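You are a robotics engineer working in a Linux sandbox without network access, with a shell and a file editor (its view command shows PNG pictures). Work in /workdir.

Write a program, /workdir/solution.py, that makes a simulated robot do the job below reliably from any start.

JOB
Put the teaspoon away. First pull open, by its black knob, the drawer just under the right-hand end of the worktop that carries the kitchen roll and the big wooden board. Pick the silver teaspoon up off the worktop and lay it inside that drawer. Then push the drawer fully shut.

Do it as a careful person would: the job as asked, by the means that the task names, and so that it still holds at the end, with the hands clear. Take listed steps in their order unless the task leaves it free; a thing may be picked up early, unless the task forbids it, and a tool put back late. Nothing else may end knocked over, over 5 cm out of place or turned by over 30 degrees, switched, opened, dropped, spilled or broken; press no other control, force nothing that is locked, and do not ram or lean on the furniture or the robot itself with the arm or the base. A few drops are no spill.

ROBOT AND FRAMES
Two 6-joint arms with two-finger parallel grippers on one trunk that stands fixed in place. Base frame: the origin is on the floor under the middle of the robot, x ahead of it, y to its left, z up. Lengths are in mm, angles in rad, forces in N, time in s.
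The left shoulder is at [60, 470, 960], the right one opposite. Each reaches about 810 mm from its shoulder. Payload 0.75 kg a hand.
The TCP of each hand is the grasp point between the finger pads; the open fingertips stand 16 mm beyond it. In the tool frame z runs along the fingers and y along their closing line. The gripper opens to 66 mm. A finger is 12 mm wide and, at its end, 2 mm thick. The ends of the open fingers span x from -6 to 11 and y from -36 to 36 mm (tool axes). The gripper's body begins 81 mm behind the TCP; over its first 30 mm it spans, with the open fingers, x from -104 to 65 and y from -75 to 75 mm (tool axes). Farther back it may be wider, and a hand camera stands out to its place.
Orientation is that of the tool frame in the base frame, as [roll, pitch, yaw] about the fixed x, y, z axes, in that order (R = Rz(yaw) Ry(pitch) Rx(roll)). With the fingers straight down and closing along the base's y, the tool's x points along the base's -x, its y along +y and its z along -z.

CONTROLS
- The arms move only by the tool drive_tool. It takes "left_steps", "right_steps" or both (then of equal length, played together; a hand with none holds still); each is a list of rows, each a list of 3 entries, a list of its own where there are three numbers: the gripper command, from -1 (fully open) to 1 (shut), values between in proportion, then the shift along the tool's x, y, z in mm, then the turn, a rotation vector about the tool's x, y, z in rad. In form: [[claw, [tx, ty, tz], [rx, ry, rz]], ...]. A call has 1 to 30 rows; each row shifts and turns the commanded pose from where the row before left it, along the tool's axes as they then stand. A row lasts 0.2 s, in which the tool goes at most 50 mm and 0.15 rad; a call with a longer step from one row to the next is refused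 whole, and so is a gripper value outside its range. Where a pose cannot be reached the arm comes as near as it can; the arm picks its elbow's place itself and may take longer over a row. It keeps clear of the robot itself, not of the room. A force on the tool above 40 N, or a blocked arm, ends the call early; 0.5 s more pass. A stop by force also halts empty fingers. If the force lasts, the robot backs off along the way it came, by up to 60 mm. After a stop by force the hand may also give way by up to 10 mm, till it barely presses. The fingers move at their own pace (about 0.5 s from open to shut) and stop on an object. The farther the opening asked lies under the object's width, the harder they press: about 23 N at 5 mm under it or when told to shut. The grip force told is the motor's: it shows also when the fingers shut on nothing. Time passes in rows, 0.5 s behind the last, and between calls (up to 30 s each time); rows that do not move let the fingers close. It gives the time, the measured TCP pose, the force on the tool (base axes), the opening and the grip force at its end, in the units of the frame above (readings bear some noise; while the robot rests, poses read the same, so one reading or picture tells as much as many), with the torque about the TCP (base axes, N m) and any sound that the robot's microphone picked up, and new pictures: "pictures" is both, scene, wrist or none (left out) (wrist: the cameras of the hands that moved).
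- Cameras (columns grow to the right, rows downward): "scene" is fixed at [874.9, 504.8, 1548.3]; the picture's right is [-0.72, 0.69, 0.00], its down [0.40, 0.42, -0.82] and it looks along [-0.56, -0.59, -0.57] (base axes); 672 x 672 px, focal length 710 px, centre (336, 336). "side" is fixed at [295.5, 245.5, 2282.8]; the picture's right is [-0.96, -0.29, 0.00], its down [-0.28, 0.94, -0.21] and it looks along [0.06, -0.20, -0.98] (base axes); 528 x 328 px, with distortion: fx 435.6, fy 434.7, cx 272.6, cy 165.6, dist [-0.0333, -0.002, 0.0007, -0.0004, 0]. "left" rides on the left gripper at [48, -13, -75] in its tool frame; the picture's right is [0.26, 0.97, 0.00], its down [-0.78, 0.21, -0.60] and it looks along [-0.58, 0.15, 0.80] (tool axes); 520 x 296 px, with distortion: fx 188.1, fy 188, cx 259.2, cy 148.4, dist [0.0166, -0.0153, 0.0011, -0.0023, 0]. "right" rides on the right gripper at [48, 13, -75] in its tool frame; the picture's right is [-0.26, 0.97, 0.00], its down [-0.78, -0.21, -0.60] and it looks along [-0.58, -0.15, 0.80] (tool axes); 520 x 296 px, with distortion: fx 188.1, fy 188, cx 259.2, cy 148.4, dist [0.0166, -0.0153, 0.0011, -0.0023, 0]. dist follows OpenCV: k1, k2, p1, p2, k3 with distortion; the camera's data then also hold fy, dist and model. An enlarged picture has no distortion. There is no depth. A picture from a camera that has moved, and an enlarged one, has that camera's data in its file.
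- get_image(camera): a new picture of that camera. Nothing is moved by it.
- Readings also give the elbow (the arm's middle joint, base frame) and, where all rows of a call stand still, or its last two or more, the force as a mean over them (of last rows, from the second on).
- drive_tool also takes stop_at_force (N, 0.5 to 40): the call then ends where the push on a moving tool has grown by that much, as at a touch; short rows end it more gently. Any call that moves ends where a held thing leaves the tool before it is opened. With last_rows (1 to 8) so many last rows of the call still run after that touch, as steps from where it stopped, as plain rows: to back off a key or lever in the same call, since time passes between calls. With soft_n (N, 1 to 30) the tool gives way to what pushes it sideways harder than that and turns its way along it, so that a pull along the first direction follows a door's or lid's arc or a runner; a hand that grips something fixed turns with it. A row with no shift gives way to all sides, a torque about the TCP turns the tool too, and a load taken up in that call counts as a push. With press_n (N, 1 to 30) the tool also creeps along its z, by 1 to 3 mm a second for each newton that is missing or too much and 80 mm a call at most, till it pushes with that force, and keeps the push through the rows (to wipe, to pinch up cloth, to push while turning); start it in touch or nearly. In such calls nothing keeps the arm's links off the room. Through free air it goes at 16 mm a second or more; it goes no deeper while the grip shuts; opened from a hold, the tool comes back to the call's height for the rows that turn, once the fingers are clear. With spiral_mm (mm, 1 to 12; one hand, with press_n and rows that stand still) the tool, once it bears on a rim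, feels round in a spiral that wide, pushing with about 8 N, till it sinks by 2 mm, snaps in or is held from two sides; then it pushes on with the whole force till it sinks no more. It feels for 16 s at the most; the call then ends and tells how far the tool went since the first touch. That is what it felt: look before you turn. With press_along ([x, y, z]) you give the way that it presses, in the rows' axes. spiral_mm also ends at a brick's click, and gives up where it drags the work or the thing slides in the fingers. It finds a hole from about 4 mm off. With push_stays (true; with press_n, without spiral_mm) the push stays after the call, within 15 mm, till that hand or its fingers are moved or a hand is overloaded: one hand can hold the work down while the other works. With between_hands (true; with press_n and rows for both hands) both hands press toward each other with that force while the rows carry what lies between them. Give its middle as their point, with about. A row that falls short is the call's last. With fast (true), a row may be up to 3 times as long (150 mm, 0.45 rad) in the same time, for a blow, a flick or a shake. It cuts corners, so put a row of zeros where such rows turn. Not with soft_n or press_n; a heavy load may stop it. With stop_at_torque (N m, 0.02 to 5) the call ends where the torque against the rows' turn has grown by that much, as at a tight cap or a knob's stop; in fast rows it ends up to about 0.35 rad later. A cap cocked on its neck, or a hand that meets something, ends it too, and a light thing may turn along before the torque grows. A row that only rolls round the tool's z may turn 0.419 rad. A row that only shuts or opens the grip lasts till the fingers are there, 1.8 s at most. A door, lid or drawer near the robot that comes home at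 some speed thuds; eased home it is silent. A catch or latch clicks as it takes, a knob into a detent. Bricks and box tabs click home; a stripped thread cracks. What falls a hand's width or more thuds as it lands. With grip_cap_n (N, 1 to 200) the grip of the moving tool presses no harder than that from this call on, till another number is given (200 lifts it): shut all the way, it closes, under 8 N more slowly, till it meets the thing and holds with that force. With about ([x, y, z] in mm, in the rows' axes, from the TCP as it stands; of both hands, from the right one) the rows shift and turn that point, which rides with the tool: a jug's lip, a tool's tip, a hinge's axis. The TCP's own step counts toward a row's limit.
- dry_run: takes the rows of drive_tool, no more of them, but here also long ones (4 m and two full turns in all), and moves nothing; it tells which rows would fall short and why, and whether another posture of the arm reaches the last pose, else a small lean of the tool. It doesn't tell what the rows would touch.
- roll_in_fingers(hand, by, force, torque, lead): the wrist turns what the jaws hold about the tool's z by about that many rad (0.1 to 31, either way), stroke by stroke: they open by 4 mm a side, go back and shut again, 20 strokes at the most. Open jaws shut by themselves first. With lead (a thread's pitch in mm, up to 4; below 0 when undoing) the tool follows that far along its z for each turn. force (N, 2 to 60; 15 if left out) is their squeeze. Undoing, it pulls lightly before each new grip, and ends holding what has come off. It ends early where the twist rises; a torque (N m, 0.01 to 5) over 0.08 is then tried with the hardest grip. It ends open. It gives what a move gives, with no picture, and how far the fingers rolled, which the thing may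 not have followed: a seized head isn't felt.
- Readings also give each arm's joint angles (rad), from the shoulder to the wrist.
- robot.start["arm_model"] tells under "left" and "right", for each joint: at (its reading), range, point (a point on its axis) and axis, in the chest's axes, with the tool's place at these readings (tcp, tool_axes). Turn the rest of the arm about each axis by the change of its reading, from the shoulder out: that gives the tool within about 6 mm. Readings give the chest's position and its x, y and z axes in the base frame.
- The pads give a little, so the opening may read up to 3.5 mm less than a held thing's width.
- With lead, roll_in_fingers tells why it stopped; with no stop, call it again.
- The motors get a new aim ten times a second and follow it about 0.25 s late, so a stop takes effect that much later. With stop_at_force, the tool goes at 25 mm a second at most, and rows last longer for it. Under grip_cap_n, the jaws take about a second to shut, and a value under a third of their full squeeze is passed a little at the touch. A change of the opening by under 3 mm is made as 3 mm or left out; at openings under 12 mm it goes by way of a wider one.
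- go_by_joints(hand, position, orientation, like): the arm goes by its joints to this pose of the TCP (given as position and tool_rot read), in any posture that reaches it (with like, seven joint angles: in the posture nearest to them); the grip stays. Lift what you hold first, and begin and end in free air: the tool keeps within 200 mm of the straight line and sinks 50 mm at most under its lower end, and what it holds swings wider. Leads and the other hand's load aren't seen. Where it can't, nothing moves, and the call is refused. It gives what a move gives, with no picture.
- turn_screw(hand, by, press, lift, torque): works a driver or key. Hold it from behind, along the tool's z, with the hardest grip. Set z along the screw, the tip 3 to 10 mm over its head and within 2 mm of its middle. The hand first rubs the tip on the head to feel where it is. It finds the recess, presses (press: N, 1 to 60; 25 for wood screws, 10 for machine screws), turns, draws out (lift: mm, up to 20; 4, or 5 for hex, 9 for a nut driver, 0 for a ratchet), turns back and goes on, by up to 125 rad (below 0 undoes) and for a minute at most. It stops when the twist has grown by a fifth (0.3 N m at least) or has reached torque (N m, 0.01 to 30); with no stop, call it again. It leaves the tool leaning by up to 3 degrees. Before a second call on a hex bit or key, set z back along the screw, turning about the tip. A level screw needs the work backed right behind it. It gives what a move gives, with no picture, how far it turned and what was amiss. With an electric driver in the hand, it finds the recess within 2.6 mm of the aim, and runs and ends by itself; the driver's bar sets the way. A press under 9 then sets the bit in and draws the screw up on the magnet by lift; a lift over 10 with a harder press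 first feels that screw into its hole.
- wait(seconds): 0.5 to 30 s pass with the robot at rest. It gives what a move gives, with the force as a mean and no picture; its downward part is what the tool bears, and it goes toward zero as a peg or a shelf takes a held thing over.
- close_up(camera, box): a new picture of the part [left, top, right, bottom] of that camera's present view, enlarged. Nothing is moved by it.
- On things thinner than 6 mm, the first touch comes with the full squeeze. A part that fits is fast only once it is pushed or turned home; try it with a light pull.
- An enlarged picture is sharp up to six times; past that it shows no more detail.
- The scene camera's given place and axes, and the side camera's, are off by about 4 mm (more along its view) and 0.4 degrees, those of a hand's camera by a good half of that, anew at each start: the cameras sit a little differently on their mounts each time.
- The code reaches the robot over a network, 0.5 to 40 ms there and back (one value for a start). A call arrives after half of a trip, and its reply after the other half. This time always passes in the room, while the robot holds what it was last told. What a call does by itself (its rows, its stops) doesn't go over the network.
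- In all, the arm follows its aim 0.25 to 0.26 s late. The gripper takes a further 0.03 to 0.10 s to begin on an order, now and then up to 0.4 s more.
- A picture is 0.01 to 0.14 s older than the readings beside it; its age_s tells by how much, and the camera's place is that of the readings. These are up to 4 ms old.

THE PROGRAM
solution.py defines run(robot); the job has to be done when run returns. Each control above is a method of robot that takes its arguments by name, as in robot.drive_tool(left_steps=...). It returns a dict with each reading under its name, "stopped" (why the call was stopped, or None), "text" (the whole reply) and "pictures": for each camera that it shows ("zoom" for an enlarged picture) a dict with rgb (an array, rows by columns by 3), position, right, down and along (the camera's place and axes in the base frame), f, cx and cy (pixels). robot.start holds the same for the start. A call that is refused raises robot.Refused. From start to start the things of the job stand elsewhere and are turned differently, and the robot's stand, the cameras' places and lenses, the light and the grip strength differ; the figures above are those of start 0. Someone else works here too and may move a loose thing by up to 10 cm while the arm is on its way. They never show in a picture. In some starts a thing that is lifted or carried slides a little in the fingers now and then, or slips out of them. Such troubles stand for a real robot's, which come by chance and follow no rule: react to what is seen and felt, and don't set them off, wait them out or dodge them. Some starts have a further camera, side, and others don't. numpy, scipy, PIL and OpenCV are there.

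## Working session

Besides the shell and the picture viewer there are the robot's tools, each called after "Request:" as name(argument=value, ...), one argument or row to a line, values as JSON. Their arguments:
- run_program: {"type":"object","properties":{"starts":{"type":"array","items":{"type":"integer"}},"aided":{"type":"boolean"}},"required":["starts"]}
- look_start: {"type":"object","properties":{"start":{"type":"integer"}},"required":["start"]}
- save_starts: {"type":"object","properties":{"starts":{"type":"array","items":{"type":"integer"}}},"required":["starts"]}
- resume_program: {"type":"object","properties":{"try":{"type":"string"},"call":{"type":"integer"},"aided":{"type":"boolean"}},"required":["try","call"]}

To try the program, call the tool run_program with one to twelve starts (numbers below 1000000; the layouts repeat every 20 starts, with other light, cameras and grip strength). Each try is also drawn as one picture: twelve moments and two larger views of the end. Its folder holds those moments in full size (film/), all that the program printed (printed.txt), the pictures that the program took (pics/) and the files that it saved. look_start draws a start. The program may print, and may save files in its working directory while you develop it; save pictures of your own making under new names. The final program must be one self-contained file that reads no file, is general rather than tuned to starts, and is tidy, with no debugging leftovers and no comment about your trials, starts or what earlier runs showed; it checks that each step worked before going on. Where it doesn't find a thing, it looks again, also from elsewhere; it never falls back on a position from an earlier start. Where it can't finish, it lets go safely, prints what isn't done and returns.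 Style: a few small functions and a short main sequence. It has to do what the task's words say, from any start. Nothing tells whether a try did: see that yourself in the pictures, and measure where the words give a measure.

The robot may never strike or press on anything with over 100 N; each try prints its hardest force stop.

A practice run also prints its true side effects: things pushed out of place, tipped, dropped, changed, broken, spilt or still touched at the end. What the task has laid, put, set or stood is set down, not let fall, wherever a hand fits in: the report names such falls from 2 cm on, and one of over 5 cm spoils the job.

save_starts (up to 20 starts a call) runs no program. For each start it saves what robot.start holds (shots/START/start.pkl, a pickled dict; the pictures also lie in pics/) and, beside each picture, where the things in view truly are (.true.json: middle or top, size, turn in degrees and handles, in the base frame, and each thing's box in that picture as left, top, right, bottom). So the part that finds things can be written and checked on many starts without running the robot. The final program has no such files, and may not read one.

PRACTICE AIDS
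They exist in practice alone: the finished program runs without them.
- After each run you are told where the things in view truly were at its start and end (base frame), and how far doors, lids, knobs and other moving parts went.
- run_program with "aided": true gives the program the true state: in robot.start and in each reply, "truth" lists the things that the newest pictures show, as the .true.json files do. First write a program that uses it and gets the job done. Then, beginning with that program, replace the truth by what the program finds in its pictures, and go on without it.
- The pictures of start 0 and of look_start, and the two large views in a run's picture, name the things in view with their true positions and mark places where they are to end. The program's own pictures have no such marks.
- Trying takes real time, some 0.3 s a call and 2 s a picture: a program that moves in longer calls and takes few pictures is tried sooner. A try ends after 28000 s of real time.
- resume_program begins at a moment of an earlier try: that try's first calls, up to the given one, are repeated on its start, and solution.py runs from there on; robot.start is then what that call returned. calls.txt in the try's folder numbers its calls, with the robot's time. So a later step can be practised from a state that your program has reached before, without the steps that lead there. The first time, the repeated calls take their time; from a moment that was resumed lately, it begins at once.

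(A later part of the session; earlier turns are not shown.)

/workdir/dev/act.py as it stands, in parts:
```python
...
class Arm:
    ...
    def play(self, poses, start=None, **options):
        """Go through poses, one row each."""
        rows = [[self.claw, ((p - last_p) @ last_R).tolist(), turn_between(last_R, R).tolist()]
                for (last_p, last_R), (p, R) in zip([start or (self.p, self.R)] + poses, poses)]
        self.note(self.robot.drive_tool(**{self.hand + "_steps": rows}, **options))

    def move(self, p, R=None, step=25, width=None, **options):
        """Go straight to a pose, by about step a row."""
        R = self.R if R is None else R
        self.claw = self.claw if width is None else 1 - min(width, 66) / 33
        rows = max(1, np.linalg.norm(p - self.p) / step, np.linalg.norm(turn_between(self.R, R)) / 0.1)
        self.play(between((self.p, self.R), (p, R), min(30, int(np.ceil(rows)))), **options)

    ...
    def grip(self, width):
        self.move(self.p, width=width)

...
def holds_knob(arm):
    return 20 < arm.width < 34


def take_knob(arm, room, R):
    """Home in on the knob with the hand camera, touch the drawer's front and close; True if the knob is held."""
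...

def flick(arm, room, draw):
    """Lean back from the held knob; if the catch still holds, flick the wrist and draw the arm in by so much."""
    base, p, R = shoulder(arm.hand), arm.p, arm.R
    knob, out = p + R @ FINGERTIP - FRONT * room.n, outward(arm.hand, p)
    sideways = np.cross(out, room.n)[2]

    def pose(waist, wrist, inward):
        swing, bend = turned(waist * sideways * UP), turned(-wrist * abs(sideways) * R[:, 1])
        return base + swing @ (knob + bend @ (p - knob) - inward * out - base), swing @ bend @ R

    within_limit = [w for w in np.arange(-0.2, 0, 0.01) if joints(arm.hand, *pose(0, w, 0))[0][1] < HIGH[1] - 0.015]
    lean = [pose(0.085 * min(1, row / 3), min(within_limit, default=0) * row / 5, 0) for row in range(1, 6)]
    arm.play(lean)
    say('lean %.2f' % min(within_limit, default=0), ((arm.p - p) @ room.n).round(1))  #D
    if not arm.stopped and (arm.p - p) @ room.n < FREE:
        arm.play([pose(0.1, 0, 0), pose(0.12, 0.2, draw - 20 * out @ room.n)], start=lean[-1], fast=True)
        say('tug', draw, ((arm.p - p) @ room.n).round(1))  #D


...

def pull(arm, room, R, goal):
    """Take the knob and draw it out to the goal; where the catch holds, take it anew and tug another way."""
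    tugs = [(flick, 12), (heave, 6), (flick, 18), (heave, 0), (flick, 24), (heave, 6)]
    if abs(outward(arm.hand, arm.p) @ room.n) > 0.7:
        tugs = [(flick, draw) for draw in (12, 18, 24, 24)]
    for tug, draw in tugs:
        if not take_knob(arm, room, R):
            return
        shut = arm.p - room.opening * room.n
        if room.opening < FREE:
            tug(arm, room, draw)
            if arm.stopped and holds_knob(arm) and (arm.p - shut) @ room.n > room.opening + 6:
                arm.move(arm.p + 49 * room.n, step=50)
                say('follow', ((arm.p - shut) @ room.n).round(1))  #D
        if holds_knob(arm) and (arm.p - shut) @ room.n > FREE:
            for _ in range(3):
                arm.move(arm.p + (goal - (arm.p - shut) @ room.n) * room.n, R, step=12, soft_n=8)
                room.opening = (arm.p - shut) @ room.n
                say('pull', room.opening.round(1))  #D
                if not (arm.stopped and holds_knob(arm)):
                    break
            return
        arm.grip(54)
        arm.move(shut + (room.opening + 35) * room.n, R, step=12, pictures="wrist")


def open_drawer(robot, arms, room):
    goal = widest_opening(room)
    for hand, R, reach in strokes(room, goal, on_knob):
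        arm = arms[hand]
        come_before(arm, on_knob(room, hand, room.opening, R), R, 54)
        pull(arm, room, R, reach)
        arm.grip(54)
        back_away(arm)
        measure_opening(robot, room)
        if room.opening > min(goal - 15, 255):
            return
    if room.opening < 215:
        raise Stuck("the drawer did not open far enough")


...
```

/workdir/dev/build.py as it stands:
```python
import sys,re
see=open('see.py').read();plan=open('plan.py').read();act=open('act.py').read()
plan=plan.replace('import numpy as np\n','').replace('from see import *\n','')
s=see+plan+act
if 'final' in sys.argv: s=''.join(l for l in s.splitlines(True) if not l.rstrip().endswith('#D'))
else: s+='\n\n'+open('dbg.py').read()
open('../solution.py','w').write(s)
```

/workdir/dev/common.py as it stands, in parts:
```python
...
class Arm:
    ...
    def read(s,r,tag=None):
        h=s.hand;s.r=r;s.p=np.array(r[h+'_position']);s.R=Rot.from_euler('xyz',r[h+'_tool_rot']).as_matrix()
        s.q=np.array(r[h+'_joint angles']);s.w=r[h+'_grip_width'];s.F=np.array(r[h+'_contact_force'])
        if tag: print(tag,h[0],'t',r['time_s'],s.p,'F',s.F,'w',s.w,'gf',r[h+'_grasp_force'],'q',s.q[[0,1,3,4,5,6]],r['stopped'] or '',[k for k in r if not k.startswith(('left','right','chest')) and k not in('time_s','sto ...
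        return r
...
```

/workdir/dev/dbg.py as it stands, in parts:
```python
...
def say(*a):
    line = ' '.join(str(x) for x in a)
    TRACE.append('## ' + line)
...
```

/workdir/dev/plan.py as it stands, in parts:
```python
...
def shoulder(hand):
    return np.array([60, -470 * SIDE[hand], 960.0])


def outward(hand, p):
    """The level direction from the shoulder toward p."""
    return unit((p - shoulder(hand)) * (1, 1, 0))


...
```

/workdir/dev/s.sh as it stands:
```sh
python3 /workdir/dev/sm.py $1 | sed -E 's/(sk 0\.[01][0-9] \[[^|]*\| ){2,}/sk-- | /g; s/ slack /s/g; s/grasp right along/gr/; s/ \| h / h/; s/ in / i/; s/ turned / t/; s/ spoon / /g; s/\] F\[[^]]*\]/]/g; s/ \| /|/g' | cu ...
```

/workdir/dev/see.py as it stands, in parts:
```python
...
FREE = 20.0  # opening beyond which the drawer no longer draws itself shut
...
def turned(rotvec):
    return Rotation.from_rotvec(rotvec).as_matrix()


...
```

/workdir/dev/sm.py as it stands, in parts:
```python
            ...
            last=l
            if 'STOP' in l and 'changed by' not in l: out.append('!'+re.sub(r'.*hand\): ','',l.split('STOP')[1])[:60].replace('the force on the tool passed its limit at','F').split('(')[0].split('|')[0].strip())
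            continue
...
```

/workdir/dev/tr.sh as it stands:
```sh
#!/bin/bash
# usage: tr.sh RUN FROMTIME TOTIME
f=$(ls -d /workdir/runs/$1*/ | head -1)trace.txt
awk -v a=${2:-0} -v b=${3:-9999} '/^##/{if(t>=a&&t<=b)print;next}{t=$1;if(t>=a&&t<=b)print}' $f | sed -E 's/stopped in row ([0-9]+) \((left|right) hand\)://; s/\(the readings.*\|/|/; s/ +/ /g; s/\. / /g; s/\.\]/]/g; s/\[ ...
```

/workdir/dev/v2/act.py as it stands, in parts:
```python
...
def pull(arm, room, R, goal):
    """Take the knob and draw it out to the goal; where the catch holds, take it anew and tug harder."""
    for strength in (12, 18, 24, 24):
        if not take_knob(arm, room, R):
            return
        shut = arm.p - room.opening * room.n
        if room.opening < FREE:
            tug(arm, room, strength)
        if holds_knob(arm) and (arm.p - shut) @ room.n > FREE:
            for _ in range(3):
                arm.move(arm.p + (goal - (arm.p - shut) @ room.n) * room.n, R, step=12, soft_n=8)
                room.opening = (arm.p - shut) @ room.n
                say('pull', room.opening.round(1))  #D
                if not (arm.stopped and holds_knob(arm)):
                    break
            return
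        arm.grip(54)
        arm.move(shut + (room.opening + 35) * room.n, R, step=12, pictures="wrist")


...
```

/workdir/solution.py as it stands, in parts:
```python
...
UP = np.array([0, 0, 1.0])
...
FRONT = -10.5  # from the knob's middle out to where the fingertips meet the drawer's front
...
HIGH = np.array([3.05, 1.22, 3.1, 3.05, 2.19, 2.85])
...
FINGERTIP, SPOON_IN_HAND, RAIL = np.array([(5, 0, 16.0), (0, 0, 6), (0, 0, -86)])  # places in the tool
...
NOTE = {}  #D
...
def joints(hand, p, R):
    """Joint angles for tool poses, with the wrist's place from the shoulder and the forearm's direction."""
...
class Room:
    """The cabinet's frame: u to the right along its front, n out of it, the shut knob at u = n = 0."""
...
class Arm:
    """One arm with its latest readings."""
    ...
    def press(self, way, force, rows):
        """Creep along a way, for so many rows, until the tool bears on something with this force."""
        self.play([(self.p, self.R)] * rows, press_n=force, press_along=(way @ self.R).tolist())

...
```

```bash
cd /workdir/dev && ./tr.sh 068_start201 14 175 210 | grep -v "hand knob" | grep -E -B1 -A2 "STOP|## (tug|lean|follow|pull)" | grep -v "^--" | sed -E 's/spoon \[.*//; s/the force on the tool passed its limit at//' | cut -c1-170 | head -120
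```

```text
 29.5 r [-3 5 784] F[24 -20 1] w25.9 g29 q[0.87 1.19 1.04 -1.62 1.09 0.21] | 1.2 
## lean -0.20 1.8
 30.6 r [-1 12 784] F[1 -7 -1] w26.6 g29 q[0.81 1 1.4 -1.98 0.79 0.54] STOP  48 N | 6.6 
## tug 12 9.2
 31.6 r [-1 6 784] F[-12 -0 0] w26.6 g29 q[0.81 1.01 1.37 -1.94 0.8 0.51] click STOP  48 N | 0.7 
## follow 2.8
 33.4 r [-1 6 784] F[1 -1 0] w54.6 g0 q[0.81 1.01 1.37 -1.94 0.8 0.51] | 0.6 
 34.5 r [-3 39 791] F[19 -4 8] w54.6 g0 q[0.9 1.06 1.25 -1.73 0.94 0.34] | 0.6 
## held 25.2 tool [0.9 0.9 5.8]
 42.4 r [-8 31 788] F[17 -1 6] w0.0 g22 q[0.84 0.98 1.27 -1.51 0.73 0.12] STOP  40 N | 0.1 
## tug heave 6 28.8
 43.4 r [-6 10 790] F[19 -1 8] w54.2 g0 q[0.82 1 1.25 -1.55 0.76 0.13] | 0.0 
 44.6 r [-6 35 780] F[17 -3 9] w54.2 g0 q[0.89 1.1 1.22 -1.72 0.94 0.33] | 0.0 
 54.8 r [-6 5 783] F[22 -21 -1] w25.5 g29 q[0.87 1.19 1.04 -1.62 1.07 0.21] | 1.4 
## lean -0.19 2.3
 55.9 r [-3 7 784] F[7 -4 2] w26.6 g29 q[0.82 1.04 1.33 -1.89 0.83 0.47] STOP  41 N | 0.0 
## tug 18 4.2
 57.3 r [-3 7 783] F[1 0 -1] w54.6 g0 q[0.82 1.04 1.33 -1.89 0.83 0.46] | 0.0 
 58.4 r [-8 39 789] F[19 -4 9] w54.6 g0 q[0.9 1.09 1.21 -1.72 0.95 0.33] | 0.0 
## held 25.2 tool [1 0.6 5.5]
 68.8 r [-7 24 789] F[19 5 7] w0.0 g22 q[0.83 0.99 1.24 -1.47 0.74 0.06] click STOP  40 N | -0.0 
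## tug heave 0 22.0
 70.8 r [-7 24 787] F[-0 1 -0] w53.9 g0 q[0.84 0.99 1.24 -1.47 0.75 0.06] | 0.0 
 71.9 r [-5 22 783] F[18 -2 9] w53.9 g0 q[0.87 1.1 1.2 -1.72 0.95 0.32] | 0.0 
 78.2 r [-8 5 781] F[17 -21 7] w25.2 g29 q[0.87 1.2 1.04 -1.65 1.06 0.23] | 1.3 
## lean -0.15 2.1
 79.3 r [-3 11 783] F[-1 -10 0] w26.9 g28 q[0.83 1.05 1.33 -1.92 0.86 0.47] STOP  44 N | 1.6 
## tug 24 8.1
 80.3 r [-4 9 783] F[-16 -1 -0] w26.6 g28 q[0.83 1.07 1.29 -1.87 0.89 0.44] click STOP  47 N | 0.7 
## follow 6.6
 82.0 r [-4 9 782] F[1 0 -1] w53.5 g0 q[0.83 1.07 1.29 -1.87 0.89 0.44] | 0.6 
 83.2 r [-8 38 789] F[19 -3 8] w53.5 g0 q[0.9 1.08 1.22 -1.71 0.94 0.33] | 0.6 
## held 25.5 tool [-0.3 1.2 6.5]
 91.6 r [-3 7 784] F[17 -1 5] w27.3 g29 q[0.82 1.01 1.26 -1.59 0.78 0.19] STOP  40 N | 0.0 
## tug heave 6 4.8
 92.9 r [-3 7 784] F[-1 -0 -2] w54.2 g0 q[0.82 1.02 1.26 -1.6 0.79 0.2 ] | 0.0 
 94.0 r [-7 37 788] F[18 -3 8] w54.2 g0 q[0.9 1.08 1.23 -1.74 0.94 0.33] | 0.0 
127.1 r [-3 5 784] F[22 -22 0] w25.9 g29 q[0.87 1.19 1.04 -1.62 1.09 0.21] | 1.4 
## lean -0.20 2.2
128.2 r [-2 24 784] F[19 4 7] w26.2 g29 q[0.84 1.02 1.37 -1.92 0.82 0.49] STOP  51 N | 18.6 
## tug 12 20.9
129.0 r [-1 8 785] F[-21 -31 -3] w26.6 g30 q[0.83 1.04 1.31 -1.84 0.87 0.44] click | 2.5 
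## follow 5.3
129.6 r [-0 11 784] F[3 -1 1] w53.5 g0 q[0.84 1.04 1.31 -1.83 0.88 0.43] STOP  52 N | 0.0 
130.7 r [-6 35 790] F[20 -3 8] w53.9 g0 q[0.89 1.07 1.24 -1.73 0.94 0.34] | 0.0 
132.1 r [-3 33 785] F[9 -2 7] w53.9 g0 q[0.89 1.08 1.24 -1.73 0.95 0.34] | 0.0 
## held 25.2 tool [1.7 0.8 5.7]
139.1 r [-7 24 788] F[22 12 7] w0.0 g20 q[0.83 0.99 1.26 -1.5 0.73 0.1 ] STOP  40 N | -0.0 
## tug heave 6 21.4
140.9 r [-7 24 786] F[-1 0 -0] w54.2 g0 q[0.83 0.99 1.26 -1.51 0.73 0.11] | 0.0 
142.0 r [-5 21 783] F[17 -2 9] w54.2 g0 q[0.87 1.1 1.21 -1.73 0.95 0.32] | 0.0 
154.1 r [-6 4 783] F[12 -21 8] w25.5 g29 q[0.87 1.19 1.04 -1.65 1.08 0.23] | 1.4 
## lean -0.19 1.7
155.2 r [-3 27 783] F[21 5 7] w26.6 g29 q[0.85 1.03 1.36 -1.92 0.84 0.48] STOP  48 N | 20.4 
## tug 18 24.0
155.9 r [-3 21 784] F[-6 -19 -3] w26.6 g29 q[0.85 1.05 1.3 -1.84 0.89 0.42] | 14.4 
## follow 18.5
156.8 r [-4 58 784] F[2 -1 0] w54.6 g0 q[0.92 1.05 1.3 -1.81 0.91 0.43] | 39.6 
157.8 r [-7 42 789] F[18 -2 9] w54.2 g0 q[0.9 1.07 1.23 -1.73 0.94 0.34] | 39.6 
166.8 r [-6 195 780] F[-13 -5 1] w26.2 g28 q[1.06 0.96 1.2 -1.06 0.67 -0.27] | 185.5 
## tug heave 0 153.9
168.0 r [-1 216 770] F[-21 8 -12] w0.0 g21 q[1.13 1.03 1.15 -1.18 0.79 -0.11] STOP the held thing left the tool; the commanded pose is now the measured one | 186.1 
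## pull 174.6
168.9 r [-0 216 770] F[-13 4 -8] w53.5 g0 q[1.13 1.02 1.15 -1.18 0.79 -0.11] | 186.1 
170.6 r [54 246 829] F[-17 6 -8] w53.5 g0 q[1.23 0.78 1.43 -1.19 0.84 -0.02] | 186.1 
```

```bash
cd /workdir/dev && python3 - <<'E'
s=open('act.py').read()
a=s.index('def pull(arm, room, R, goal):'); b=s.index('def open_drawer(')
new='''def follow_through(arm, room):
    """Draw on at once after a tug that was cut short. The hand turns with the waist, or it would push back first."""
    reach, shift = (arm.p - shoulder(arm.hand)) * (1, 1, 0), 60 * room.n
    arm.play([(arm.p + shift, turned(np.cross(reach, shift) / (reach @ reach)) @ arm.R)] * 3, fast=True)


def pull(arm, room, R, goal):
    """Take the knob and draw it out to the goal; where the catch holds, take it anew and tug again."""
    def opening():
        return (arm.p - shut) @ room.n

    shut, sideways = None, abs(outward(arm.hand, arm.p) @ room.n) < 0.7
    for tug, draw in ((flick, 12), (heave, 6) if sideways else (flick, 15), (flick, 18), (flick, 24)):
        if not take_knob(arm, room, R):
            return
        if shut is None:
            shut = arm.p - room.opening * room.n
        if opening() < FREE:
            tug(arm, room, draw)
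            if arm.stopped and holds_knob(arm) and opening() > 6:
                follow_through(arm, room)
                say('follow', opening().round(1))  #D
        if holds_knob(arm) and opening() > FREE:
            for _ in range(3):
                arm.move(arm.p + (goal - opening()) * room.n, R, step=12, soft_n=8)
                room.opening = opening()
                say('pull', room.opening.round(1))  #D
                if not (arm.stopped and holds_knob(arm)):
                    break
            return
        arm.grip(54)
        arm.move(shut + (room.opening + 35) * room.n, R, step=12, pictures="wrist")


'''
s=s[:a]+new+s[b:]
open('act.py','w').write(s)
E
python3 build.py; awk 'length>120 && !/#D$/' act.py
```

```text
(no output)
```

Request:
run_program(
  starts=[201],
  aided=true,
)

```text
start 201: the program ran to its end; ended at 255 s after 139 calls; force stops 6, the hardest at 52 N; side effects: none; picture: runs/069_start201/film.png
truly, at the start (base frame, mm): cutlery drawer middle [745.0, -272.0, 763.0], slid to 0.0 (shut 0.0, open 410.0); teaspoon middle [634.0, -160.0, 917.0], turned -109.0 degrees; magnetic planner middle [-40.0, -988.0, 1070.0], turned 135.0 degrees
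truly, at the end (base frame, mm): cutlery drawer middle [745.0, -272.0, 763.0], slid to 0.0 (shut 0.0, open 410.0); teaspoon middle [651.0, -280.0, 743.0], turned -136.0 degrees; toddler beaker middle [524.0, -354.0, 953.0], turned -135.0 degrees; magnetic planner middle [-40.0, -988.0, 1070.0], turned 135.0 degrees
truly, parts that move: cutlery drawer slides from 0 (shut) to 410 (open) mm: 0 at the start, 0 to 274.7 on the way, 0 at the end; cereal cupboard door turns from 0 (shut) to 100 (open) degrees: 0 at the start, 0 to 0 on the way, 0 at the end
```

```bash
cd /workdir/dev && ./s.sh 069 1300; ./tr.sh 069_start201 14 175 210 | grep -v "hand knob" | grep -E -B1 "## (tug|follow|pull)" | grep -v "^--" | sed -E 's/spoon \[.*//; s/the force on the tool passed its limit at//' | cut -c1-170 | head -60
```

```text
069_start201 camera scene [110 -0.8 110 -0.8]|sk 0.50 [2.9 -0.1/0.0|right 0->190s20 [-39 18]|hk 50 33 43 45|w25.5 [-1.1 0.9 8.8]|lean -0.20 2.5/1.4|!F 52 N|tug 12 21.8/19.3|!F 46 N|follow 4.0/1.0|hk 33 36 44|w25.2 [1.7 0.8 5 ]|!F 40 N|tug heave 6 21.0/-0.0|hk 34 33 46|w25.5 [-0.2 0.8 8.9]|lean -0.19 2.1/1.4|!F 42 N|tug 18 4.4/0.2|hk 32 34 46|w25.2 [0.7 0.8 5.9]|lean -0.19 2.3/1.5|!F 41 N|tug 24 4.9/0.1|sk 0.50 [0 0/0.1|right 0->190s20 [-39 18]|hk 50 36 43 45 47|w25.5 [-0.8 0.7 8.8]|lean -0.20 2.3/1.4|!F 47 N|tug 12 23.9/21.1|follow 51.5/48.6|pull 189.5/186.5|sk 0.50 [0.3 186.7/186.6|left 187->285s30 [33 12]|hk 53 41 49|w26.6 [-0.7 -0.2 5.9]|pull 278.1/274.7|sk 0.59 [0.3 274.2/274.5|scene 0.83 [-0 -54] 252.0|gr 10s28 [27 30 -10 -2 -27] view -0.55|hs 0.62 [2 -1 0] 0.0 |hs 0.66 [0.5 -1 0 ] 0.0 |down [3.2 2.4 5.6] w32.2 [ 1 -59 917.] -109.0 0|lay u 80 turn 0s42 h0+12 i40 t2s20 rot 0.3|touch [-0.6 0.1 4.1] w4.5 [ 76 124 743.] -136.0 3|drawer 0.91 [72 126] 224.0|drawer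 0.81 [81 124] 224.0|left 274->61s21 [6 21]|sk 0.50 [-0 69.8/69.7|right 70->0s20 [-33 18]|home 15 True/0.0|sk 0.50 [0 0/0.0 
 29.4 r [-2 24 784] F[21 4 8] w26.2 g29 q[0.84 1.01 1.36 -1.9 0.81 0.47] STOP  52 N | 19.3 
## tug 12 21.8
 30.4 r [-1 6 784] F[1 -3 -1] w26.2 g29 q[0.81 1.02 1.36 -1.92 0.82 0.48] click STOP  46 N | 1.0 
## follow 4.0
 41.0 r [-8 23 787] F[17 4 7] w0.0 g22 q[0.83 0.99 1.26 -1.53 0.73 0.14] STOP  40 N | -0.0 
## tug heave 6 21.0
 52.4 r [-2 7 784] F[-0 -4 -1] w26.6 g29 q[0.81 1.03 1.36 -1.95 0.83 0.51] STOP  42 N | 0.2 
## tug 18 4.4
 64.5 r [-3 7 783] F[5 -6 2] w26.6 g29 q[0.82 1.04 1.33 -1.91 0.85 0.46] STOP  41 N | 0.1 
## tug 24 4.9
101.5 r [-2 27 784] F[19 3 6] w26.6 g28 q[0.83 1 1.4 -1.98 0.79 0.54] STOP  47 N | 21.1 
## tug 12 23.9
102.6 r [-2 54 784] F[-13 -4 -0] w26.2 g29 q[0.88 1 1.41 -1.97 0.81 0.56] | 48.6 
## follow 51.5
105.6 r [-2 192 784] F[11 -17 3] w26.2 g29 q[1.18 1.19 0.98 -1.47 1.15 0.15] | 186.5 
## pull 189.5
137.8 l [3 275 786] F[1 -17 -1] w26.2 g28 q[0.6 0.86 1.97 2.32 1.15 1.5 ] | 274.7 
## pull 278.1
```

```bash
cd /workdir/dev && sed -n 10,22p ../runs/069_start201/calls.txt | cut -c1-130; cat > x7.py <<'E'

def run(robot):
    import re
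    arm = Arm(robot, 'right'); arm.claw = 1.0
    n = np.array([-0.7071, 0.7071, 0]); room = Room(np.zeros(3), n)
    p, R = arm.p, arm.R
    def truth(): return [t['now'] for t in arm.reply.get('truth') or [] if t['name'] == 'cutlery drawer'][0]
    def flick2(draw, w1=0.085, w2=0.12, top=0.2, rows=2):
        base, p, R = shoulder(arm.hand), arm.p, arm.R
        knob, out = p + R @ FINGERTIP - FRONT * room.n, outward(arm.hand, p)
        sideways = np.cross(out, room.n)[2]
        def pose(waist, wrist, inward):
            swing, bend = turned(waist * sideways * UP), turned(-wrist * abs(sideways) * R[:, 1])
            return base + swing @ (knob + bend @ (p - knob) - inward * out - base), swing @ bend @ R
        ok = [w for w in np.arange(-0.2, 0, 0.01) if joints(arm.hand, *pose(0, w, 0))[0][1] < HIGH[1] - 0.015]
        lean = [pose(w1 * min(1, row / 3), min(ok, default=0) * row / 5, 0) for row in range(1, 6)]
        arm.play(lean)
        if not arm.stopped:
            arm.play([pose(max(w1, 0.1), 0, 0), pose(w2, top, draw - 20 * out @ room.n)][-rows:], start=lean[-1], fast=True)
    def attempt(*v):
        try: flick2(*v)
        except robot.Refused as e: return 'refused'
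        f = re.search(r'at (\d+) N', arm.stopped or '')
        out = '%.0f%s%s' % (truth(), '@' + f.group(1) if f else 'B' if arm.stopped else '', '' if holds_knob(arm) else 'X')
        if arm.stopped and holds_knob(arm) and (arm.p - p) @ n > 6:
            follow_through(arm, room); out += '>%.0f' % truth()
        if truth() > 15: arm.move(p + 30 * n, R, step=10)
        arm.move(p + 3 * n, R, step=10); arm.grip(45); arm.move(p + 12 * n, R, step=10); arm.move(p + 5 * n, R, step=10); arm.move(p + 3 * n, R, step=10); arm.press(-n, 5, 5); arm.grip(0)
        return out
    for v in VARIANTS:
        print(v, *[attempt(*v) for _ in range(3)])
VARIANTS = [(12,), (6,), (0,), (-8,), (6, 0.085, 0.16), (0, 0.085, 0.18, 0.3), (6, 0.105, 0.14), (6, 0.07, 0.15, 0.22, 1)]
E
python3 build.py; cat x7.py >> ../solution.py
```

```text
10 16.3 s drive_tool
11 17.0 s drive_tool
12 20.7 s drive_tool
13 21.9 s drive_tool
14 23.3 s drive_tool
15 25.9 s drive_tool
16 26.8 s drive_tool
17 28.3 s drive_tool
18 29.4 s drive_tool
19 30.4 s drive_tool
20 31.4 s drive_tool
21 32.5 s drive_tool
22 34.0 s drive_tool
```

Request:
resume_program(
  try="069_start201",
  call=16,
  aided=true,
)

```text
start 201: the program ran to its end; ended at 279 s after 217 calls; force stops 31, the hardest at 55 N; side effects: far1 drawer is still touched; picture: runs/070_start201/film.png
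truly, at the start (base frame, mm): cutlery drawer middle [745.0, -272.0, 763.0], slid to 0.0 (shut 0.0, open 410.0); teaspoon middle [634.0, -160.0, 917.0], turned -109.0 degrees; magnetic planner middle [-40.0, -988.0, 1070.0], turned 135.0 degrees
truly, at the end (base frame, mm): cutlery drawer middle [745.0, -271.0, 763.0], slid to 1.0 (shut 0.0, open 410.0); teaspoon middle [634.0, -160.0, 917.0], turned -109.0 degrees; toddler beaker middle [524.0, -354.0, 953.0], turned -135.0 degrees; cereal cupboard door middle [612.0, -138.0, 410.0], turned to 0.0 degrees (shut 0.0, open 100.0)
truly, parts that move: cutlery drawer slides from 0 (shut) to 410 (open) mm: 0 at the start, 0 to 17.6 on the way, 1 at the end; cereal cupboard door turns from 0 (shut) to 100 (open) degrees: 0 at the start, 0 to 0 on the way, 0 at the end
(12,) 18@47>1 10@44>1 0@41>1
(6,) 0@40>1 0@40>1 1@40>1
(0,) 2 2 2
(-8,) 0BX 0BX 0BX
(6, 0.085, 0.16) 0@40>1 0@40>1 0@40>1
(0, 0.085, 0.18, 0.3) 1@40>1 1@40>1 1@40>1
(6, 0.105, 0.14) 0@40>1 0@40>1 0@40>1
(6, 0.07, 0.15, 0.22, 1) refused 1@40 refused
```

Request:
resume_program(
  try="036_start40",
  call=17,
  aided=true,
)

```text
refused: try: one of 068_start207, 068_start202, 068_start203, 068_start209, 068_start208, 068_start200, 068_start210, 068_start206, 068_start205, 068_start201, 069_start201, 070_start201
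```

```bash
cd /workdir/dev && python3 - <<'E'
s=open('x7.py').read()
s=s.replace("def flick2(draw, w1=0.085, w2=0.12, top=0.2, rows=2):","def flick2(w1, *rows):")
s=s.replace("arm.play([pose(max(w1, 0.1), 0, 0), pose(w2, top, draw - 20 * out @ room.n)][-rows:], start=lean[-1], fast=True)","arm.play([pose(*r) for r in rows], start=lean[-1], fast=True)")
s=s[:s.index('VARIANTS = ')]+'''A, B = (0.1, 0, 0), (0.12, 0.2, 16.6)
VARIANTS = [(0.085, A, B, (0.22, 0.2, 26)), (0.085, A, B, (0.12, 0.2, 45)), (0.085, A, B, (0.16, 0.3, 30)), (0.085, A, (0.12, 0.2, 13), (0.2, 0.3, 50)),
  (0.085, (0.1, -0.1, 0), (0.16, 0.25, 35)), (0.085, (0.16, 0.15, 25), (0.22, 0.25, 45)), (0.085, (0.1, -0.1, 0), (0.3, 0.2, 25))]
'''
open('x7.py','w').write(s)
E
python3 build.py; cat x7.py >> ../solution.py
```

```text
(no output)
```

Request:
resume_program(
  try="069_start201",
  call=16,
  aided=true,
)

```text
start 201: the program ran to its end; ended at 247 s after 196 calls; force stops 27, the hardest at 65 N; side effects: far1 drawer is still touched; picture: runs/071_start201/film.png
truly, at the start (base frame, mm): cutlery drawer middle [745.0, -272.0, 763.0], slid to 0.0 (shut 0.0, open 410.0); teaspoon middle [634.0, -160.0, 917.0], turned -109.0 degrees; magnetic planner middle [-40.0, -988.0, 1070.0], turned 135.0 degrees
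truly, at the end (base frame, mm): cutlery drawer middle [744.0, -271.0, 763.0], slid to 1.4 (shut 0.0, open 410.0); teaspoon middle [634.0, -160.0, 917.0], turned -109.0 degrees; toddler beaker middle [524.0, -354.0, 953.0], turned -135.0 degrees; cereal cupboard door middle [612.0, -138.0, 410.0], turned to 0.0 degrees (shut 0.0, open 100.0)
truly, parts that move: cutlery drawer slides from 0 (shut) to 410 (open) mm: 0 at the start, 0 to 52.5 on the way, 1.4 at the end; cereal cupboard door turns from 0 (shut) to 100 (open) degrees: 0 at the start, 0 to 0 on the way, 0 at the end
(0.085, (0.1, 0, 0), (0.12, 0.2, 16.6), (0.22, 0.2, 26)) 4@47>1 28@42>42 0@44
(0.085, (0.1, 0, 0), (0.12, 0.2, 16.6), (0.12, 0.2, 45)) 13@46>1 8@44>1 23@54>48
(0.085, (0.1, 0, 0), (0.12, 0.2, 16.6), (0.16, 0.3, 30)) 19@44>1 3@46>1 0@41>1
(0.085, (0.1, 0, 0), (0.12, 0.2, 13), (0.2, 0.3, 50)) 20@55>47 28@65>52 1@40>1
(0.085, (0.1, -0.1, 0), (0.16, 0.25, 35)) 25@48>51 20@46>1 0@41
(0.085, (0.16, 0.15, 25), (0.22, 0.25, 45)) 40@64>50 0@40 24@48>48
(0.085, (0.1, -0.1, 0), (0.3, 0.2, 25)) refused 1@40 refused
```

```bash
cd /workdir/dev && python3 - <<'E'
s=open('x7.py').read()
s=s.replace("        arm.play(lean)\n","        w = arm.width; arm.play(lean); NOTE['lean'] = '(w%.0f F%s %.2f)' % (w, (np.array(arm.reply['right_contact_force']) @ room.axes).round().astype(int), min(ok, default=0))\n")
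s=s.replace("        out = '%.0f%s%s' %","        row = re.search(r'row (\\d+)', arm.stopped or ''); row = 'r' + row.group(1) + ':' if row else ''\n        out = NOTE['lean'] + row + '%.0f%s%s' %")
s=s.replace("range(3)])","range(5)])")
s=s[:s.index('VARIANTS = ')]+'''VARIANTS = [(0.085, (0.16, 0.15, 25), (0.22, 0.25, 45)), (0.085, A, (0.12, 0.2, 13), (0.2, 0.3, 50)), (0.06, (0.14, 0.12, 22), (0.22, 0.25, 50))]
'''
open('x7.py','w').write(s)
E
python3 build.py; cat x7.py >> ../solution.py
```

```text
(no output)
```

Request:
resume_program(
  try="069_start201",
  call=16,
  aided=true,
)

```text
start 201: the program ran to its end; ended at 201 s after 153 calls; force stops 19, the hardest at 65 N; side effects: far1 drawer is still touched; picture: runs/072_start201/film.png
truly, at the start (base frame, mm): cutlery drawer middle [745.0, -272.0, 763.0], slid to 0.0 (shut 0.0, open 410.0); teaspoon middle [634.0, -160.0, 917.0], turned -109.0 degrees; magnetic planner middle [-40.0, -988.0, 1070.0], turned 135.0 degrees
truly, at the end (base frame, mm): cutlery drawer middle [745.0, -272.0, 763.0], slid to -0.0 (shut 0.0, open 410.0); teaspoon middle [634.0, -160.0, 917.0], turned -109.0 degrees; toddler beaker middle [524.0, -354.0, 953.0], turned -135.0 degrees; cereal cupboard door middle [612.0, -138.0, 410.0], turned to 0.0 degrees (shut 0.0, open 100.0)
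truly, parts that move: cutlery drawer slides from 0 (shut) to 410 (open) mm: 0 at the start, 0 to 52 on the way, -0 at the end; cereal cupboard door turns from 0 (shut) to 100 (open) degrees: 0 at the start, 0 to 0 on the way, 0 at the end
(0.085, (0.16, 0.15, 25), (0.22, 0.25, 45)) (w26 F[ 18 -21   1] -0.20)r2:25@47>50 (w26 F[ 15 -22   4] -0.20)r2:25@47>52 (w26 F[ 15 -23   4] -0.20)r2:25@48>50 (w25 F[ 18 -21   6] -0.20)r2:0@41 (w26 F[ 21 -21   1] -0.20)r2:31@51>50
(0.085, (0.1, 0, 0), (0.12, 0.2, 13), (0.2, 0.3, 50)) (w26 F[ 18 -22   2] -0.20)r3:0@44 (w25 F[ 19 -20   8] -0.20)r3:8@51>1 (w25 F[ 14 -21   7] -0.20)r3:0@46>1 (w25 F[ 17 -20   7] -0.20)r3:0@46>1 (w25 F[ 17 -22   7] -0.20)r3:0@42
(0.06, (0.14, 0.12, 22), (0.22, 0.25, 50)) (w25 F[ 18 -15   7] -0.20)r2:24@48>50 (w25 F[ 17 -16   6] -0.20)r2:0@40 (w26 F[ 20 -16  -1] -0.20)r2:33@65>52 (w26 F[ 14 -15   5] -0.20)r2:24@52>51 (w26 F[ 17 -14   7] -0.20)r2:6@43>1
```

```bash
cd /workdir/dev && cp act.py v4/act_heave.py && python3 - <<'E'
s=open('act.py').read()
a=s.index('def flick(arm, room, draw):'); b=s.index('def follow_through(')
new='''def tug(arm, room, effort):
    """Lean back from the held knob; if the catch still holds, flick the wrist and draw the arm in."""
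    base, p, R = shoulder(arm.hand), arm.p, arm.R
    knob, out = p + R @ FINGERTIP - FRONT * room.n, outward(arm.hand, p)
    sideways = np.cross(out, room.n)[2]

    def pose(waist, wrist, draw):
        swing, flick = turned(waist * sideways * UP), turned(-wrist * abs(sideways) * R[:, 1])
        return base + swing @ (knob + flick @ (p - knob) - draw * out - base), swing @ flick @ R

    within_limit = [w for w in np.arange(-0.2, 0, 0.01) if joints(arm.hand, *pose(0, w, 0))[0][1] < HIGH[1] - 0.015]
    lean = [pose(0.085 * min(1, row / 3), min(within_limit, default=0) * row / 5, 0) for row in range(1, 6)]
    arm.play(lean)
    say('lean %.2f' % min(within_limit, default=0), ((arm.p - p) @ room.n).round(1))  #D
    if not arm.stopped and (arm.p - p) @ room.n < FREE:
        gentle = np.array([(0.1, 0, 0), (0.12, 0.2, 12 - 20 * out @ room.n)])
        harder = np.array([(0.06, 0.15, 25 * abs(sideways)), (0.1, 0.05, 12 + 16 * abs(sideways))])
        arm.play([pose(*row) for row in gentle + effort * harder], start=lean[-1], fast=True)
        say('tug', effort, ((arm.p - p) @ room.n).round(1))  #D


'''
s=s[:a]+new+s[b:]
s=s.replace('''    shut, sideways = None, abs(outward(arm.hand, arm.p) @ room.n) < 0.7
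    for tug, draw in ((flick, 12), (heave, 6) if sideways else (flick, 15), (flick, 18), (flick, 24)):
''','''    shut = None
    for effort in (0, 1, 1, 1):
''').replace("tug(arm, room, draw)","tug(arm, room, effort)").replace("take it anew and tug again.","take it anew and tug harder.")
open('act.py','w').write(s)
E
python3 build.py; awk 'length>120 && !/#D$/' act.py
```

```text
(no output)
```

Request:
run_program(
  starts=[40,53,207],
  aided=true,
)

```text
start 40: the program ran to its end; ended at 207 s after 120 calls; force stops 4, the hardest at 50 N; side effects: none; picture: runs/073_start40/film.png
truly, at the start (base frame, mm): cutlery drawer middle [745.0, -272.0, 763.0], slid to 0.0 (shut 0.0, open 410.0); teaspoon middle [598.0, -169.0, 917.0], turned 12.0 degrees; magnetic planner middle [-40.0, -988.0, 1070.0], turned 135.0 degrees
truly, at the end (base frame, mm): cutlery drawer middle [745.0, -272.0, 763.0], slid to 0.0 (shut 0.0, open 410.0); teaspoon middle [650.0, -279.0, 743.0], turned 48.0 degrees; far1 drawer top [796.0, -322.0, 736.0], turned -135.0 degrees; toddler beaker middle [525.0, -355.0, 953.0], turned -135.0 degrees
truly, parts that move: cutlery drawer slides from 0 (shut) to 410 (open) mm: 0 at the start, 0 to 276 on the way, 0 at the end; cereal cupboard door turns from 0 (shut) to 100 (open) degrees: 0 at the start, 0 to 0 on the way, 0 at the end

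start 53: the program ran to its end; ended at 374 s after 217 calls; force stops 5, the hardest at 52 N; side effects: none; picture: runs/073_start53/film.png
truly, at the start (base frame, mm): cutlery drawer middle [710.0, -236.0, 763.0], slid to 0.0 (shut 0.0, open 410.0); teaspoon middle [679.0, -269.0, 917.0], turned -90.0 degrees; magnetic planner middle [-76.0, -952.0, 1070.0], turned 135.0 degrees
truly, at the end (base frame, mm): cutlery drawer middle [710.0, -236.0, 763.0], slid to 0.0 (shut 0.0, open 410.0); teaspoon middle [606.0, -242.0, 743.0], turned -150.0 degrees; magnetic planner middle [-76.0, -952.0, 1070.0], turned 135.0 degrees
truly, parts that move: cutlery drawer slides from 0 (shut) to 410 (open) mm: 0 at the start, 0 to 275.7 on the way, 0 at the end; cereal cupboard door turns from 0 (shut) to 100 (open) degrees: 0 at the start, 0 to 0 on the way, 0 at the end

start 207: the program ran to its end; ended at 164 s after 91 calls; force stops 0; side effects: none; picture: runs/073_start207/film.png
truly, at the start (base frame, mm): cutlery drawer middle [781.0, -377.0, 763.0], slid to 0.0 (shut 0.0, open 410.0); teaspoon middle [679.0, -245.0, 917.0], turned 170.0 degrees; toddler beaker middle [556.0, -457.0, 953.0], turned -135.0 degrees
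truly, at the end (base frame, mm): cutlery drawer middle [781.0, -377.0, 763.0], slid to -0.0 (shut 0.0, open 410.0); teaspoon middle [674.0, -366.0, 743.0], turned -151.0 degrees; toddler beaker middle [556.0, -457.0, 953.0], turned -135.0 degrees
truly, parts that move: cutlery drawer slides from 0 (shut) to 410 (open) mm: 0 at the start, 0 to 275.5 on the way, -0 at the end; cereal cupboard door turns from 0 (shut) to 100 (open) degrees: 0 at the start, 0 to 0 on the way, 0 at the end
```

```bash
cd /workdir/dev && ./s.sh 073 1900 | sed -E 's/\|hk [0-9 ]*//g'
```

```text
073_start40 camera scene [110 -0.8 110 -0.8]|sk 0.48 [1.6 -0.6/0.0|right 0->158s20 [-39 18]|REFUSED 2 [0.99 0.2 1.38 -1.22 1.11 -0.51]|w26.1 [2.3 -1 4.7]|lean -0.19 1.3/1.4|!F 47 N|tug 0 2.5/0.4|w27.3 [-0.2 -0.4 5.7]|lean -0.20 1.6/1.5|!F 50 N|tug 1 -0.2/0.0|w27.7 [-1.8 -0.3 7.9]|lean -0.20 1.6/1.4|!F 46 N|tug 1 69.4/68.6|!F 40 N|follow 44.6/44.6|pull 156.6/157.9|sk 0.61 [1.1 158.2/157.9|left 158->285s31 [30 12]|w25.7 [0.6 1.9 9.5]|pull 277.9/275.6|sk 0.49 [1.7 276.2/276.0|scene 0.50 [29 -37] 12.0|gr -12s28 [18 -15 0 1 18] view -0.67|hs 0.54 [-1 -10 0] -2.0 |hs 0.51 [3.5 3.5 0 ] 2.0 |down [4.2 0.9 7.4] w32.4 [ 40 -39 917.] 12.0 0|lay u 80 turn 180s43 h0+12 i0 t2s29 rot 0.6|touch [-0.6 0.2 -0.4] w4.7 [ 80 125 744.] 48.0 27|drawer 0.73 [72 129] 48.0|drawer 0.62 [81 132] 48.0|left 276->61s21 [6 24]|sk 0.52 [0.3 71.3/71.3|right 71->0s20 [-33 18]|home 15 True/-0.0|sk 0.49 [0 0/0.0 
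073_start53 camera scene [110 -0.8 110 -0.8]|sk 0.53 [3.9 -0.3/0.0|right 0->127s20 [-39 18]|w25.5 [-0.6 -6.9 7.7]|lean -0.14 1.6/1.4|!F 52 N|tug 0 4.2/0.5|w25.5 [0.7 -7.2 6 ]|lean -0.13 1.3/1.4|!F 48 N|tug 1 3.0/0.2|w25.9 [-0.4 -6.1 9.2]|lean -0.15 1.2/1.4|!F 50 N|tug 1 2.3/0.3|w25.5 [-0 -6.8 8.2]|lean -0.14 1.3/1.3|!F 48 N|tug 1 3.2/0.2|sk 0.52 [0.3 0.5/0.2|left 1->222s4 [-6 18]|w28.3 [5.5 1.4 8.7]|lean 0.00 0.0/-0.0|tug 0 27.6/27.5|pull 222.6/221.5|sk 0.57 [0.5 221.3/221.9|left 221->285s31 [33 15]|w26.2 [-2.1 1.9 7 ]|pull 277.7/275.4|sk 0.64 [1.1 274.5/275.6|scene 0.59 [42 -215] 272.0|gr 0s29 [27 15 0 -24 -14] view -0.67|hs 0.59 [-8.5 -4 0 ] 2.0 |hs 0.09 [12.5 -11.5 0 ] 6.0 |drawer 0.00 0 0|drawer 0.00 0 0|scene 0.70 [-51 -188] 264.0|grasp right along 10s12 [45 15 0 36 -30] view -0.82|hs 0.59 [-17.5 2 0 ] 2.0 |hs 0.59 [0.5 5 0 ] 2.0 |down [1.2 -0.5 3 ] w31.8 [ -48 -185 917.] -97.0 18|lay u 20 turn 15s37 h65+12 i0 t2s-88 rot 1.1|!the arm was blocked|!F 40 N|drawer 0.86 [-8 139] 212.0|drawer 0.74 [-8 148] 212.0|grasp right along 0s28 [15 0 10 2 -15] view -0.71|hs 0.85 [5 -7 0] 4.0 |hs 0.84 [-1 3.5 0 ] 0.0 |down [1.9 0.5 5.1] w31.5 [ -4 141 743.] -148.0 13|lay u 80 turn 0s42|h 0+12 in 0 turned 2s29 rot 0.1|touch [-4 2.2 0.1] w1.8 [ 83 130 747.] -147.0 90|drawer 0.67 [79 137] 208.0|drawer 0.77 [79 145] 212.0|left 275->61s20 [24 15]|sk 0.53 [0.3 63.5/64.0|right 64->0s21 [-24 21]|home 15 True/-0.0|sk 0.53 [0 0/0.0 
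073_start207 camera scene [110 -0.8 110 -0.8]|sk 0.48 [2.2 -1.3/0.0|right 0->285s18 [-27 21]|w27.8 [2.4 -0.6 7.7]|lean -0.20 15.0/15.1|tug 0 52.6/51.0|pull 276.8/275.4|sk 0.52 [2.5 275.1/275.5|scene 0.60 [-26 -52] 172.0|gr 10s28 [27 -15 10 2 -27] view -0.55|hs 0.57 [-2.5 -17.5 0 ] -2.0 |hs 0.54 [0.5 2 0 ] 0.0 |down [3.5 -0.9 5.2] w32.2 [-14 -62 917.] 170.0 0|lay u 80 turn 0s38 h0+12 i0 t2s28 rot 0.8|touch [-0.2 -0.2 3.2] w1.7 [ 74 127 747.] -142.0 86|drawer 0.80 [68 146] 208.0|drawer 0.78 [78 136] 212.0|left 275->153s21 [12 18]|sk 0.59 [1.4 165.4/165.3|right 165->0s23 [-21 21]|home 15 False/8.0|home 15 True/-0.0|sk 0.49 [0 0/-0.0 
```

```bash
cd /workdir/dev && awk '/^## grasp right along 10/{f=1} f' ../runs/073_start53/trace.txt | head -36 | sed -E 's/stopped in row ([0-9]+) \((left|right) hand\)://; s/\(the readings.*\|/|/; s/ +/ /g; s/\. / /g; s/\.\]/]/g; s/\[ /[/g; s/\| 275.[0-9] spoon/|/' | cut -c1-200
```

```text
## grasp right along 10 slack 12 lean,aside,skew,tilt,pitch [45 15 0 36 -30] view -0.82
169.1 r [73 -173 1118] F[15 9 -6] w66.1 g0 q[0.26 0.35 1.16 0.41 0.78 1.57] | [-48 -185 917] -97.0 18
170.6 r [50 -183 1021] F[14 8 -1] w66.1 g0 q[0.27 0.53 1.13 0.41 0.77 1.59] | [-48 -185 917] -97.0 18
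172.3 r [-0 -166 981] F[22 11 -4] w66.1 g0 q[0.34 0.71 0.94 0.34 0.76 1.68] | [-48 -185 917] -97.0 18
## hand spoon 0.59 [-17.5 2 0 ] 2.0 tool [-14.9 -15.8 78.9]
173.6 r [-12 -155 964] F[-3 -2 5] w66.1 g0 q[0.37 0.74 0.95 0.32 0.7 1.71] | [-48 -185 917] -97.0 18
## hand spoon 0.59 [0.5 5 0 ] 2.0 tool [-17.7 -6.5 62 ]
175.0 r [-33 -175 943] F[26 13 -3] w31.8 g0 q[0.35 0.92 0.68 0.31 0.81 1.73] | [-48 -185 917] -97.0 18
175.7 r [-32 -177 943] F[23 11 -4] w31.8 g0 q[0.35 0.92 0.68 0.32 0.82 1.72] | [-48 -185 917] -97.0 18
177.6 r [-34 -178 932] F[-7 -3 6] w31.8 g0 q[0.35 0.92 0.73 0.34 0.76 1.69] | [-48 -185 917] -97.0 18
179.3 r [-34 -178 925] F[-11 -5 11] w31.8 g0 q[0.35 0.92 0.74 0.35 0.73 1.68] | [-48 -185 917] -97.0 18
181.0 r [-34 -178 925] F[-4 -2 8] w31.8 g0 q[0.35 0.92 0.74 0.35 0.73 1.68] | [-48 -185 917] -97.0 18
## down [1.2 -0.5 3 ]
182.2 r [-39 -181 924] F[26 11 4] w1.8 g32 q[0.35 0.95 0.7 0.34 0.74 1.69] | [-49 -184 919] -111.0 50
183.0 r [-39 -181 924] F[24 11 3] w1.8 g33 q[0.35 0.95 0.7 0.34 0.74 1.69] | [-49 -184 919] -111.0 50
184.0 r [-30 -177 924] F[-2 -0 -2] w1.8 g34 q[0.35 0.94 0.7 0.32 0.81 1.72] | [-41 -179 919] -112.0 52
185.3 r [-30 -178 936] F[-0 0 -8] w1.8 g34 q[0.35 0.93 0.67 0.3 0.84 1.73] | [-41 -180 931] -112.0 52
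## lay u 20 turn 15 slack 37 | h 65+12 in 0 turned 2 slack -88 rot 1.1
187.4 r [-21 -177 1010] F[0 1 -8] w1.8 g33 q[0.34 0.91 0.47 0.27 1.05 1.8 ] | [-32 -177 1005] -111.0 52
190.9 r [9 22 1017] F[-26 -3 3] w1.8 g33 q[0.73 0.55 1.03 -0.15 0.96 3.05] | [-4 24 1008] -144.0 78
191.6 r [10 23 1017] F[-17 -2 -1] w1.8 g33 q[0.73 0.55 1.03 -0.15 0.96 3.05] | [-3 25 1007] -144.0 78
192.3 r [11 26 1016] F[-14 -1 -2] w1.8 g33 q[0.73 0.55 1.03 -0.14 0.97 3.05] | [-3 28 1007] -144.0 79
193.0 r [12 26 1015] F[-1 -0 -7] w1.8 g33 q[0.73 0.55 1.03 -0.13 0.98 3.05] | [-1 28 1006] -144.0 79
193.7 r [13 28 1016] F[4 -1 -8] w1.8 g33 q[0.73 0.55 1.03 -0.13 0.98 3.06] | [-0 30 1007] -144.0 80
194.4 r [12 29 1018] F[-8 -1 -3] w1.8 g33 q[0.73 0.55 1.03 -0.12 0.99 3.06] | [-1 31 1009] -144.0 80
195.2 r [12 31 1018] F[-17 -2 3] w1.8 g33 q[0.73 0.55 1.03 -0.11 0.99 3.06] | [-2 33 1009] -144.0 81
196.1 r [12 33 1010] F[-19 -1 4] w1.8 g33 q[0.73 0.55 1.05 -0.1 0.96 3.06] | [-2 35 1001] -144.0 81
200.4 r [12 35 970] F[-4 0 5] w1.8 g33 q[0.73 0.55 1.2 -0.1 0.79 3.06] | [-1 35 961] -144.0 82
201.9 r [12 33 958] F[-4 -0 6] w1.8 g33 q[0.73 0.56 1.22 -0.1 0.75 3.07] | [-2 33 949] -144.0 82
203.4 r [11 31 947] F[-4 0 6] w1.8 g33 q[0.72 0.57 1.24 -0.1 0.72 3.07] | [-2 31 938] -144.0 82
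205.3 r [11 29 934] F[5 1 2] w1.8 g33 q[0.72 0.58 1.26 -0.1 0.69 3.06] | [-2 29 925] -144.0 82
206.8 r [11 28 922] F[-3 -0 5] w1.8 g33 q[0.72 0.6 1.27 -0.09 0.66 3.06] | [-3 28 914] -144.0 82
209.0 r [11 27 909] F[-2 1 6] w1.8 g33 q[0.71 0.61 1.29 -0.09 0.63 3.06] | [-2 27 901] -145.0 82
215.5 r [9 27 902] F[0 2 8] w1.8 g34 q[0.71 0.62 1.3 -0.09 0.6 3.06] | [-4 26 893] -144.0 82
222.0 r [9 28 901] F[-1 3 8] w1.8 g33 q[0.71 0.62 1.31 -0.09 0.59 3.05] | [-4 27 893] -144.0 82
222.7 r [9 28 901] F[-5 2 9] w1.8 g33 q[0.71 0.62 1.31 -0.09 0.59 3.05] | [-4 27 893] -144.0 82
```

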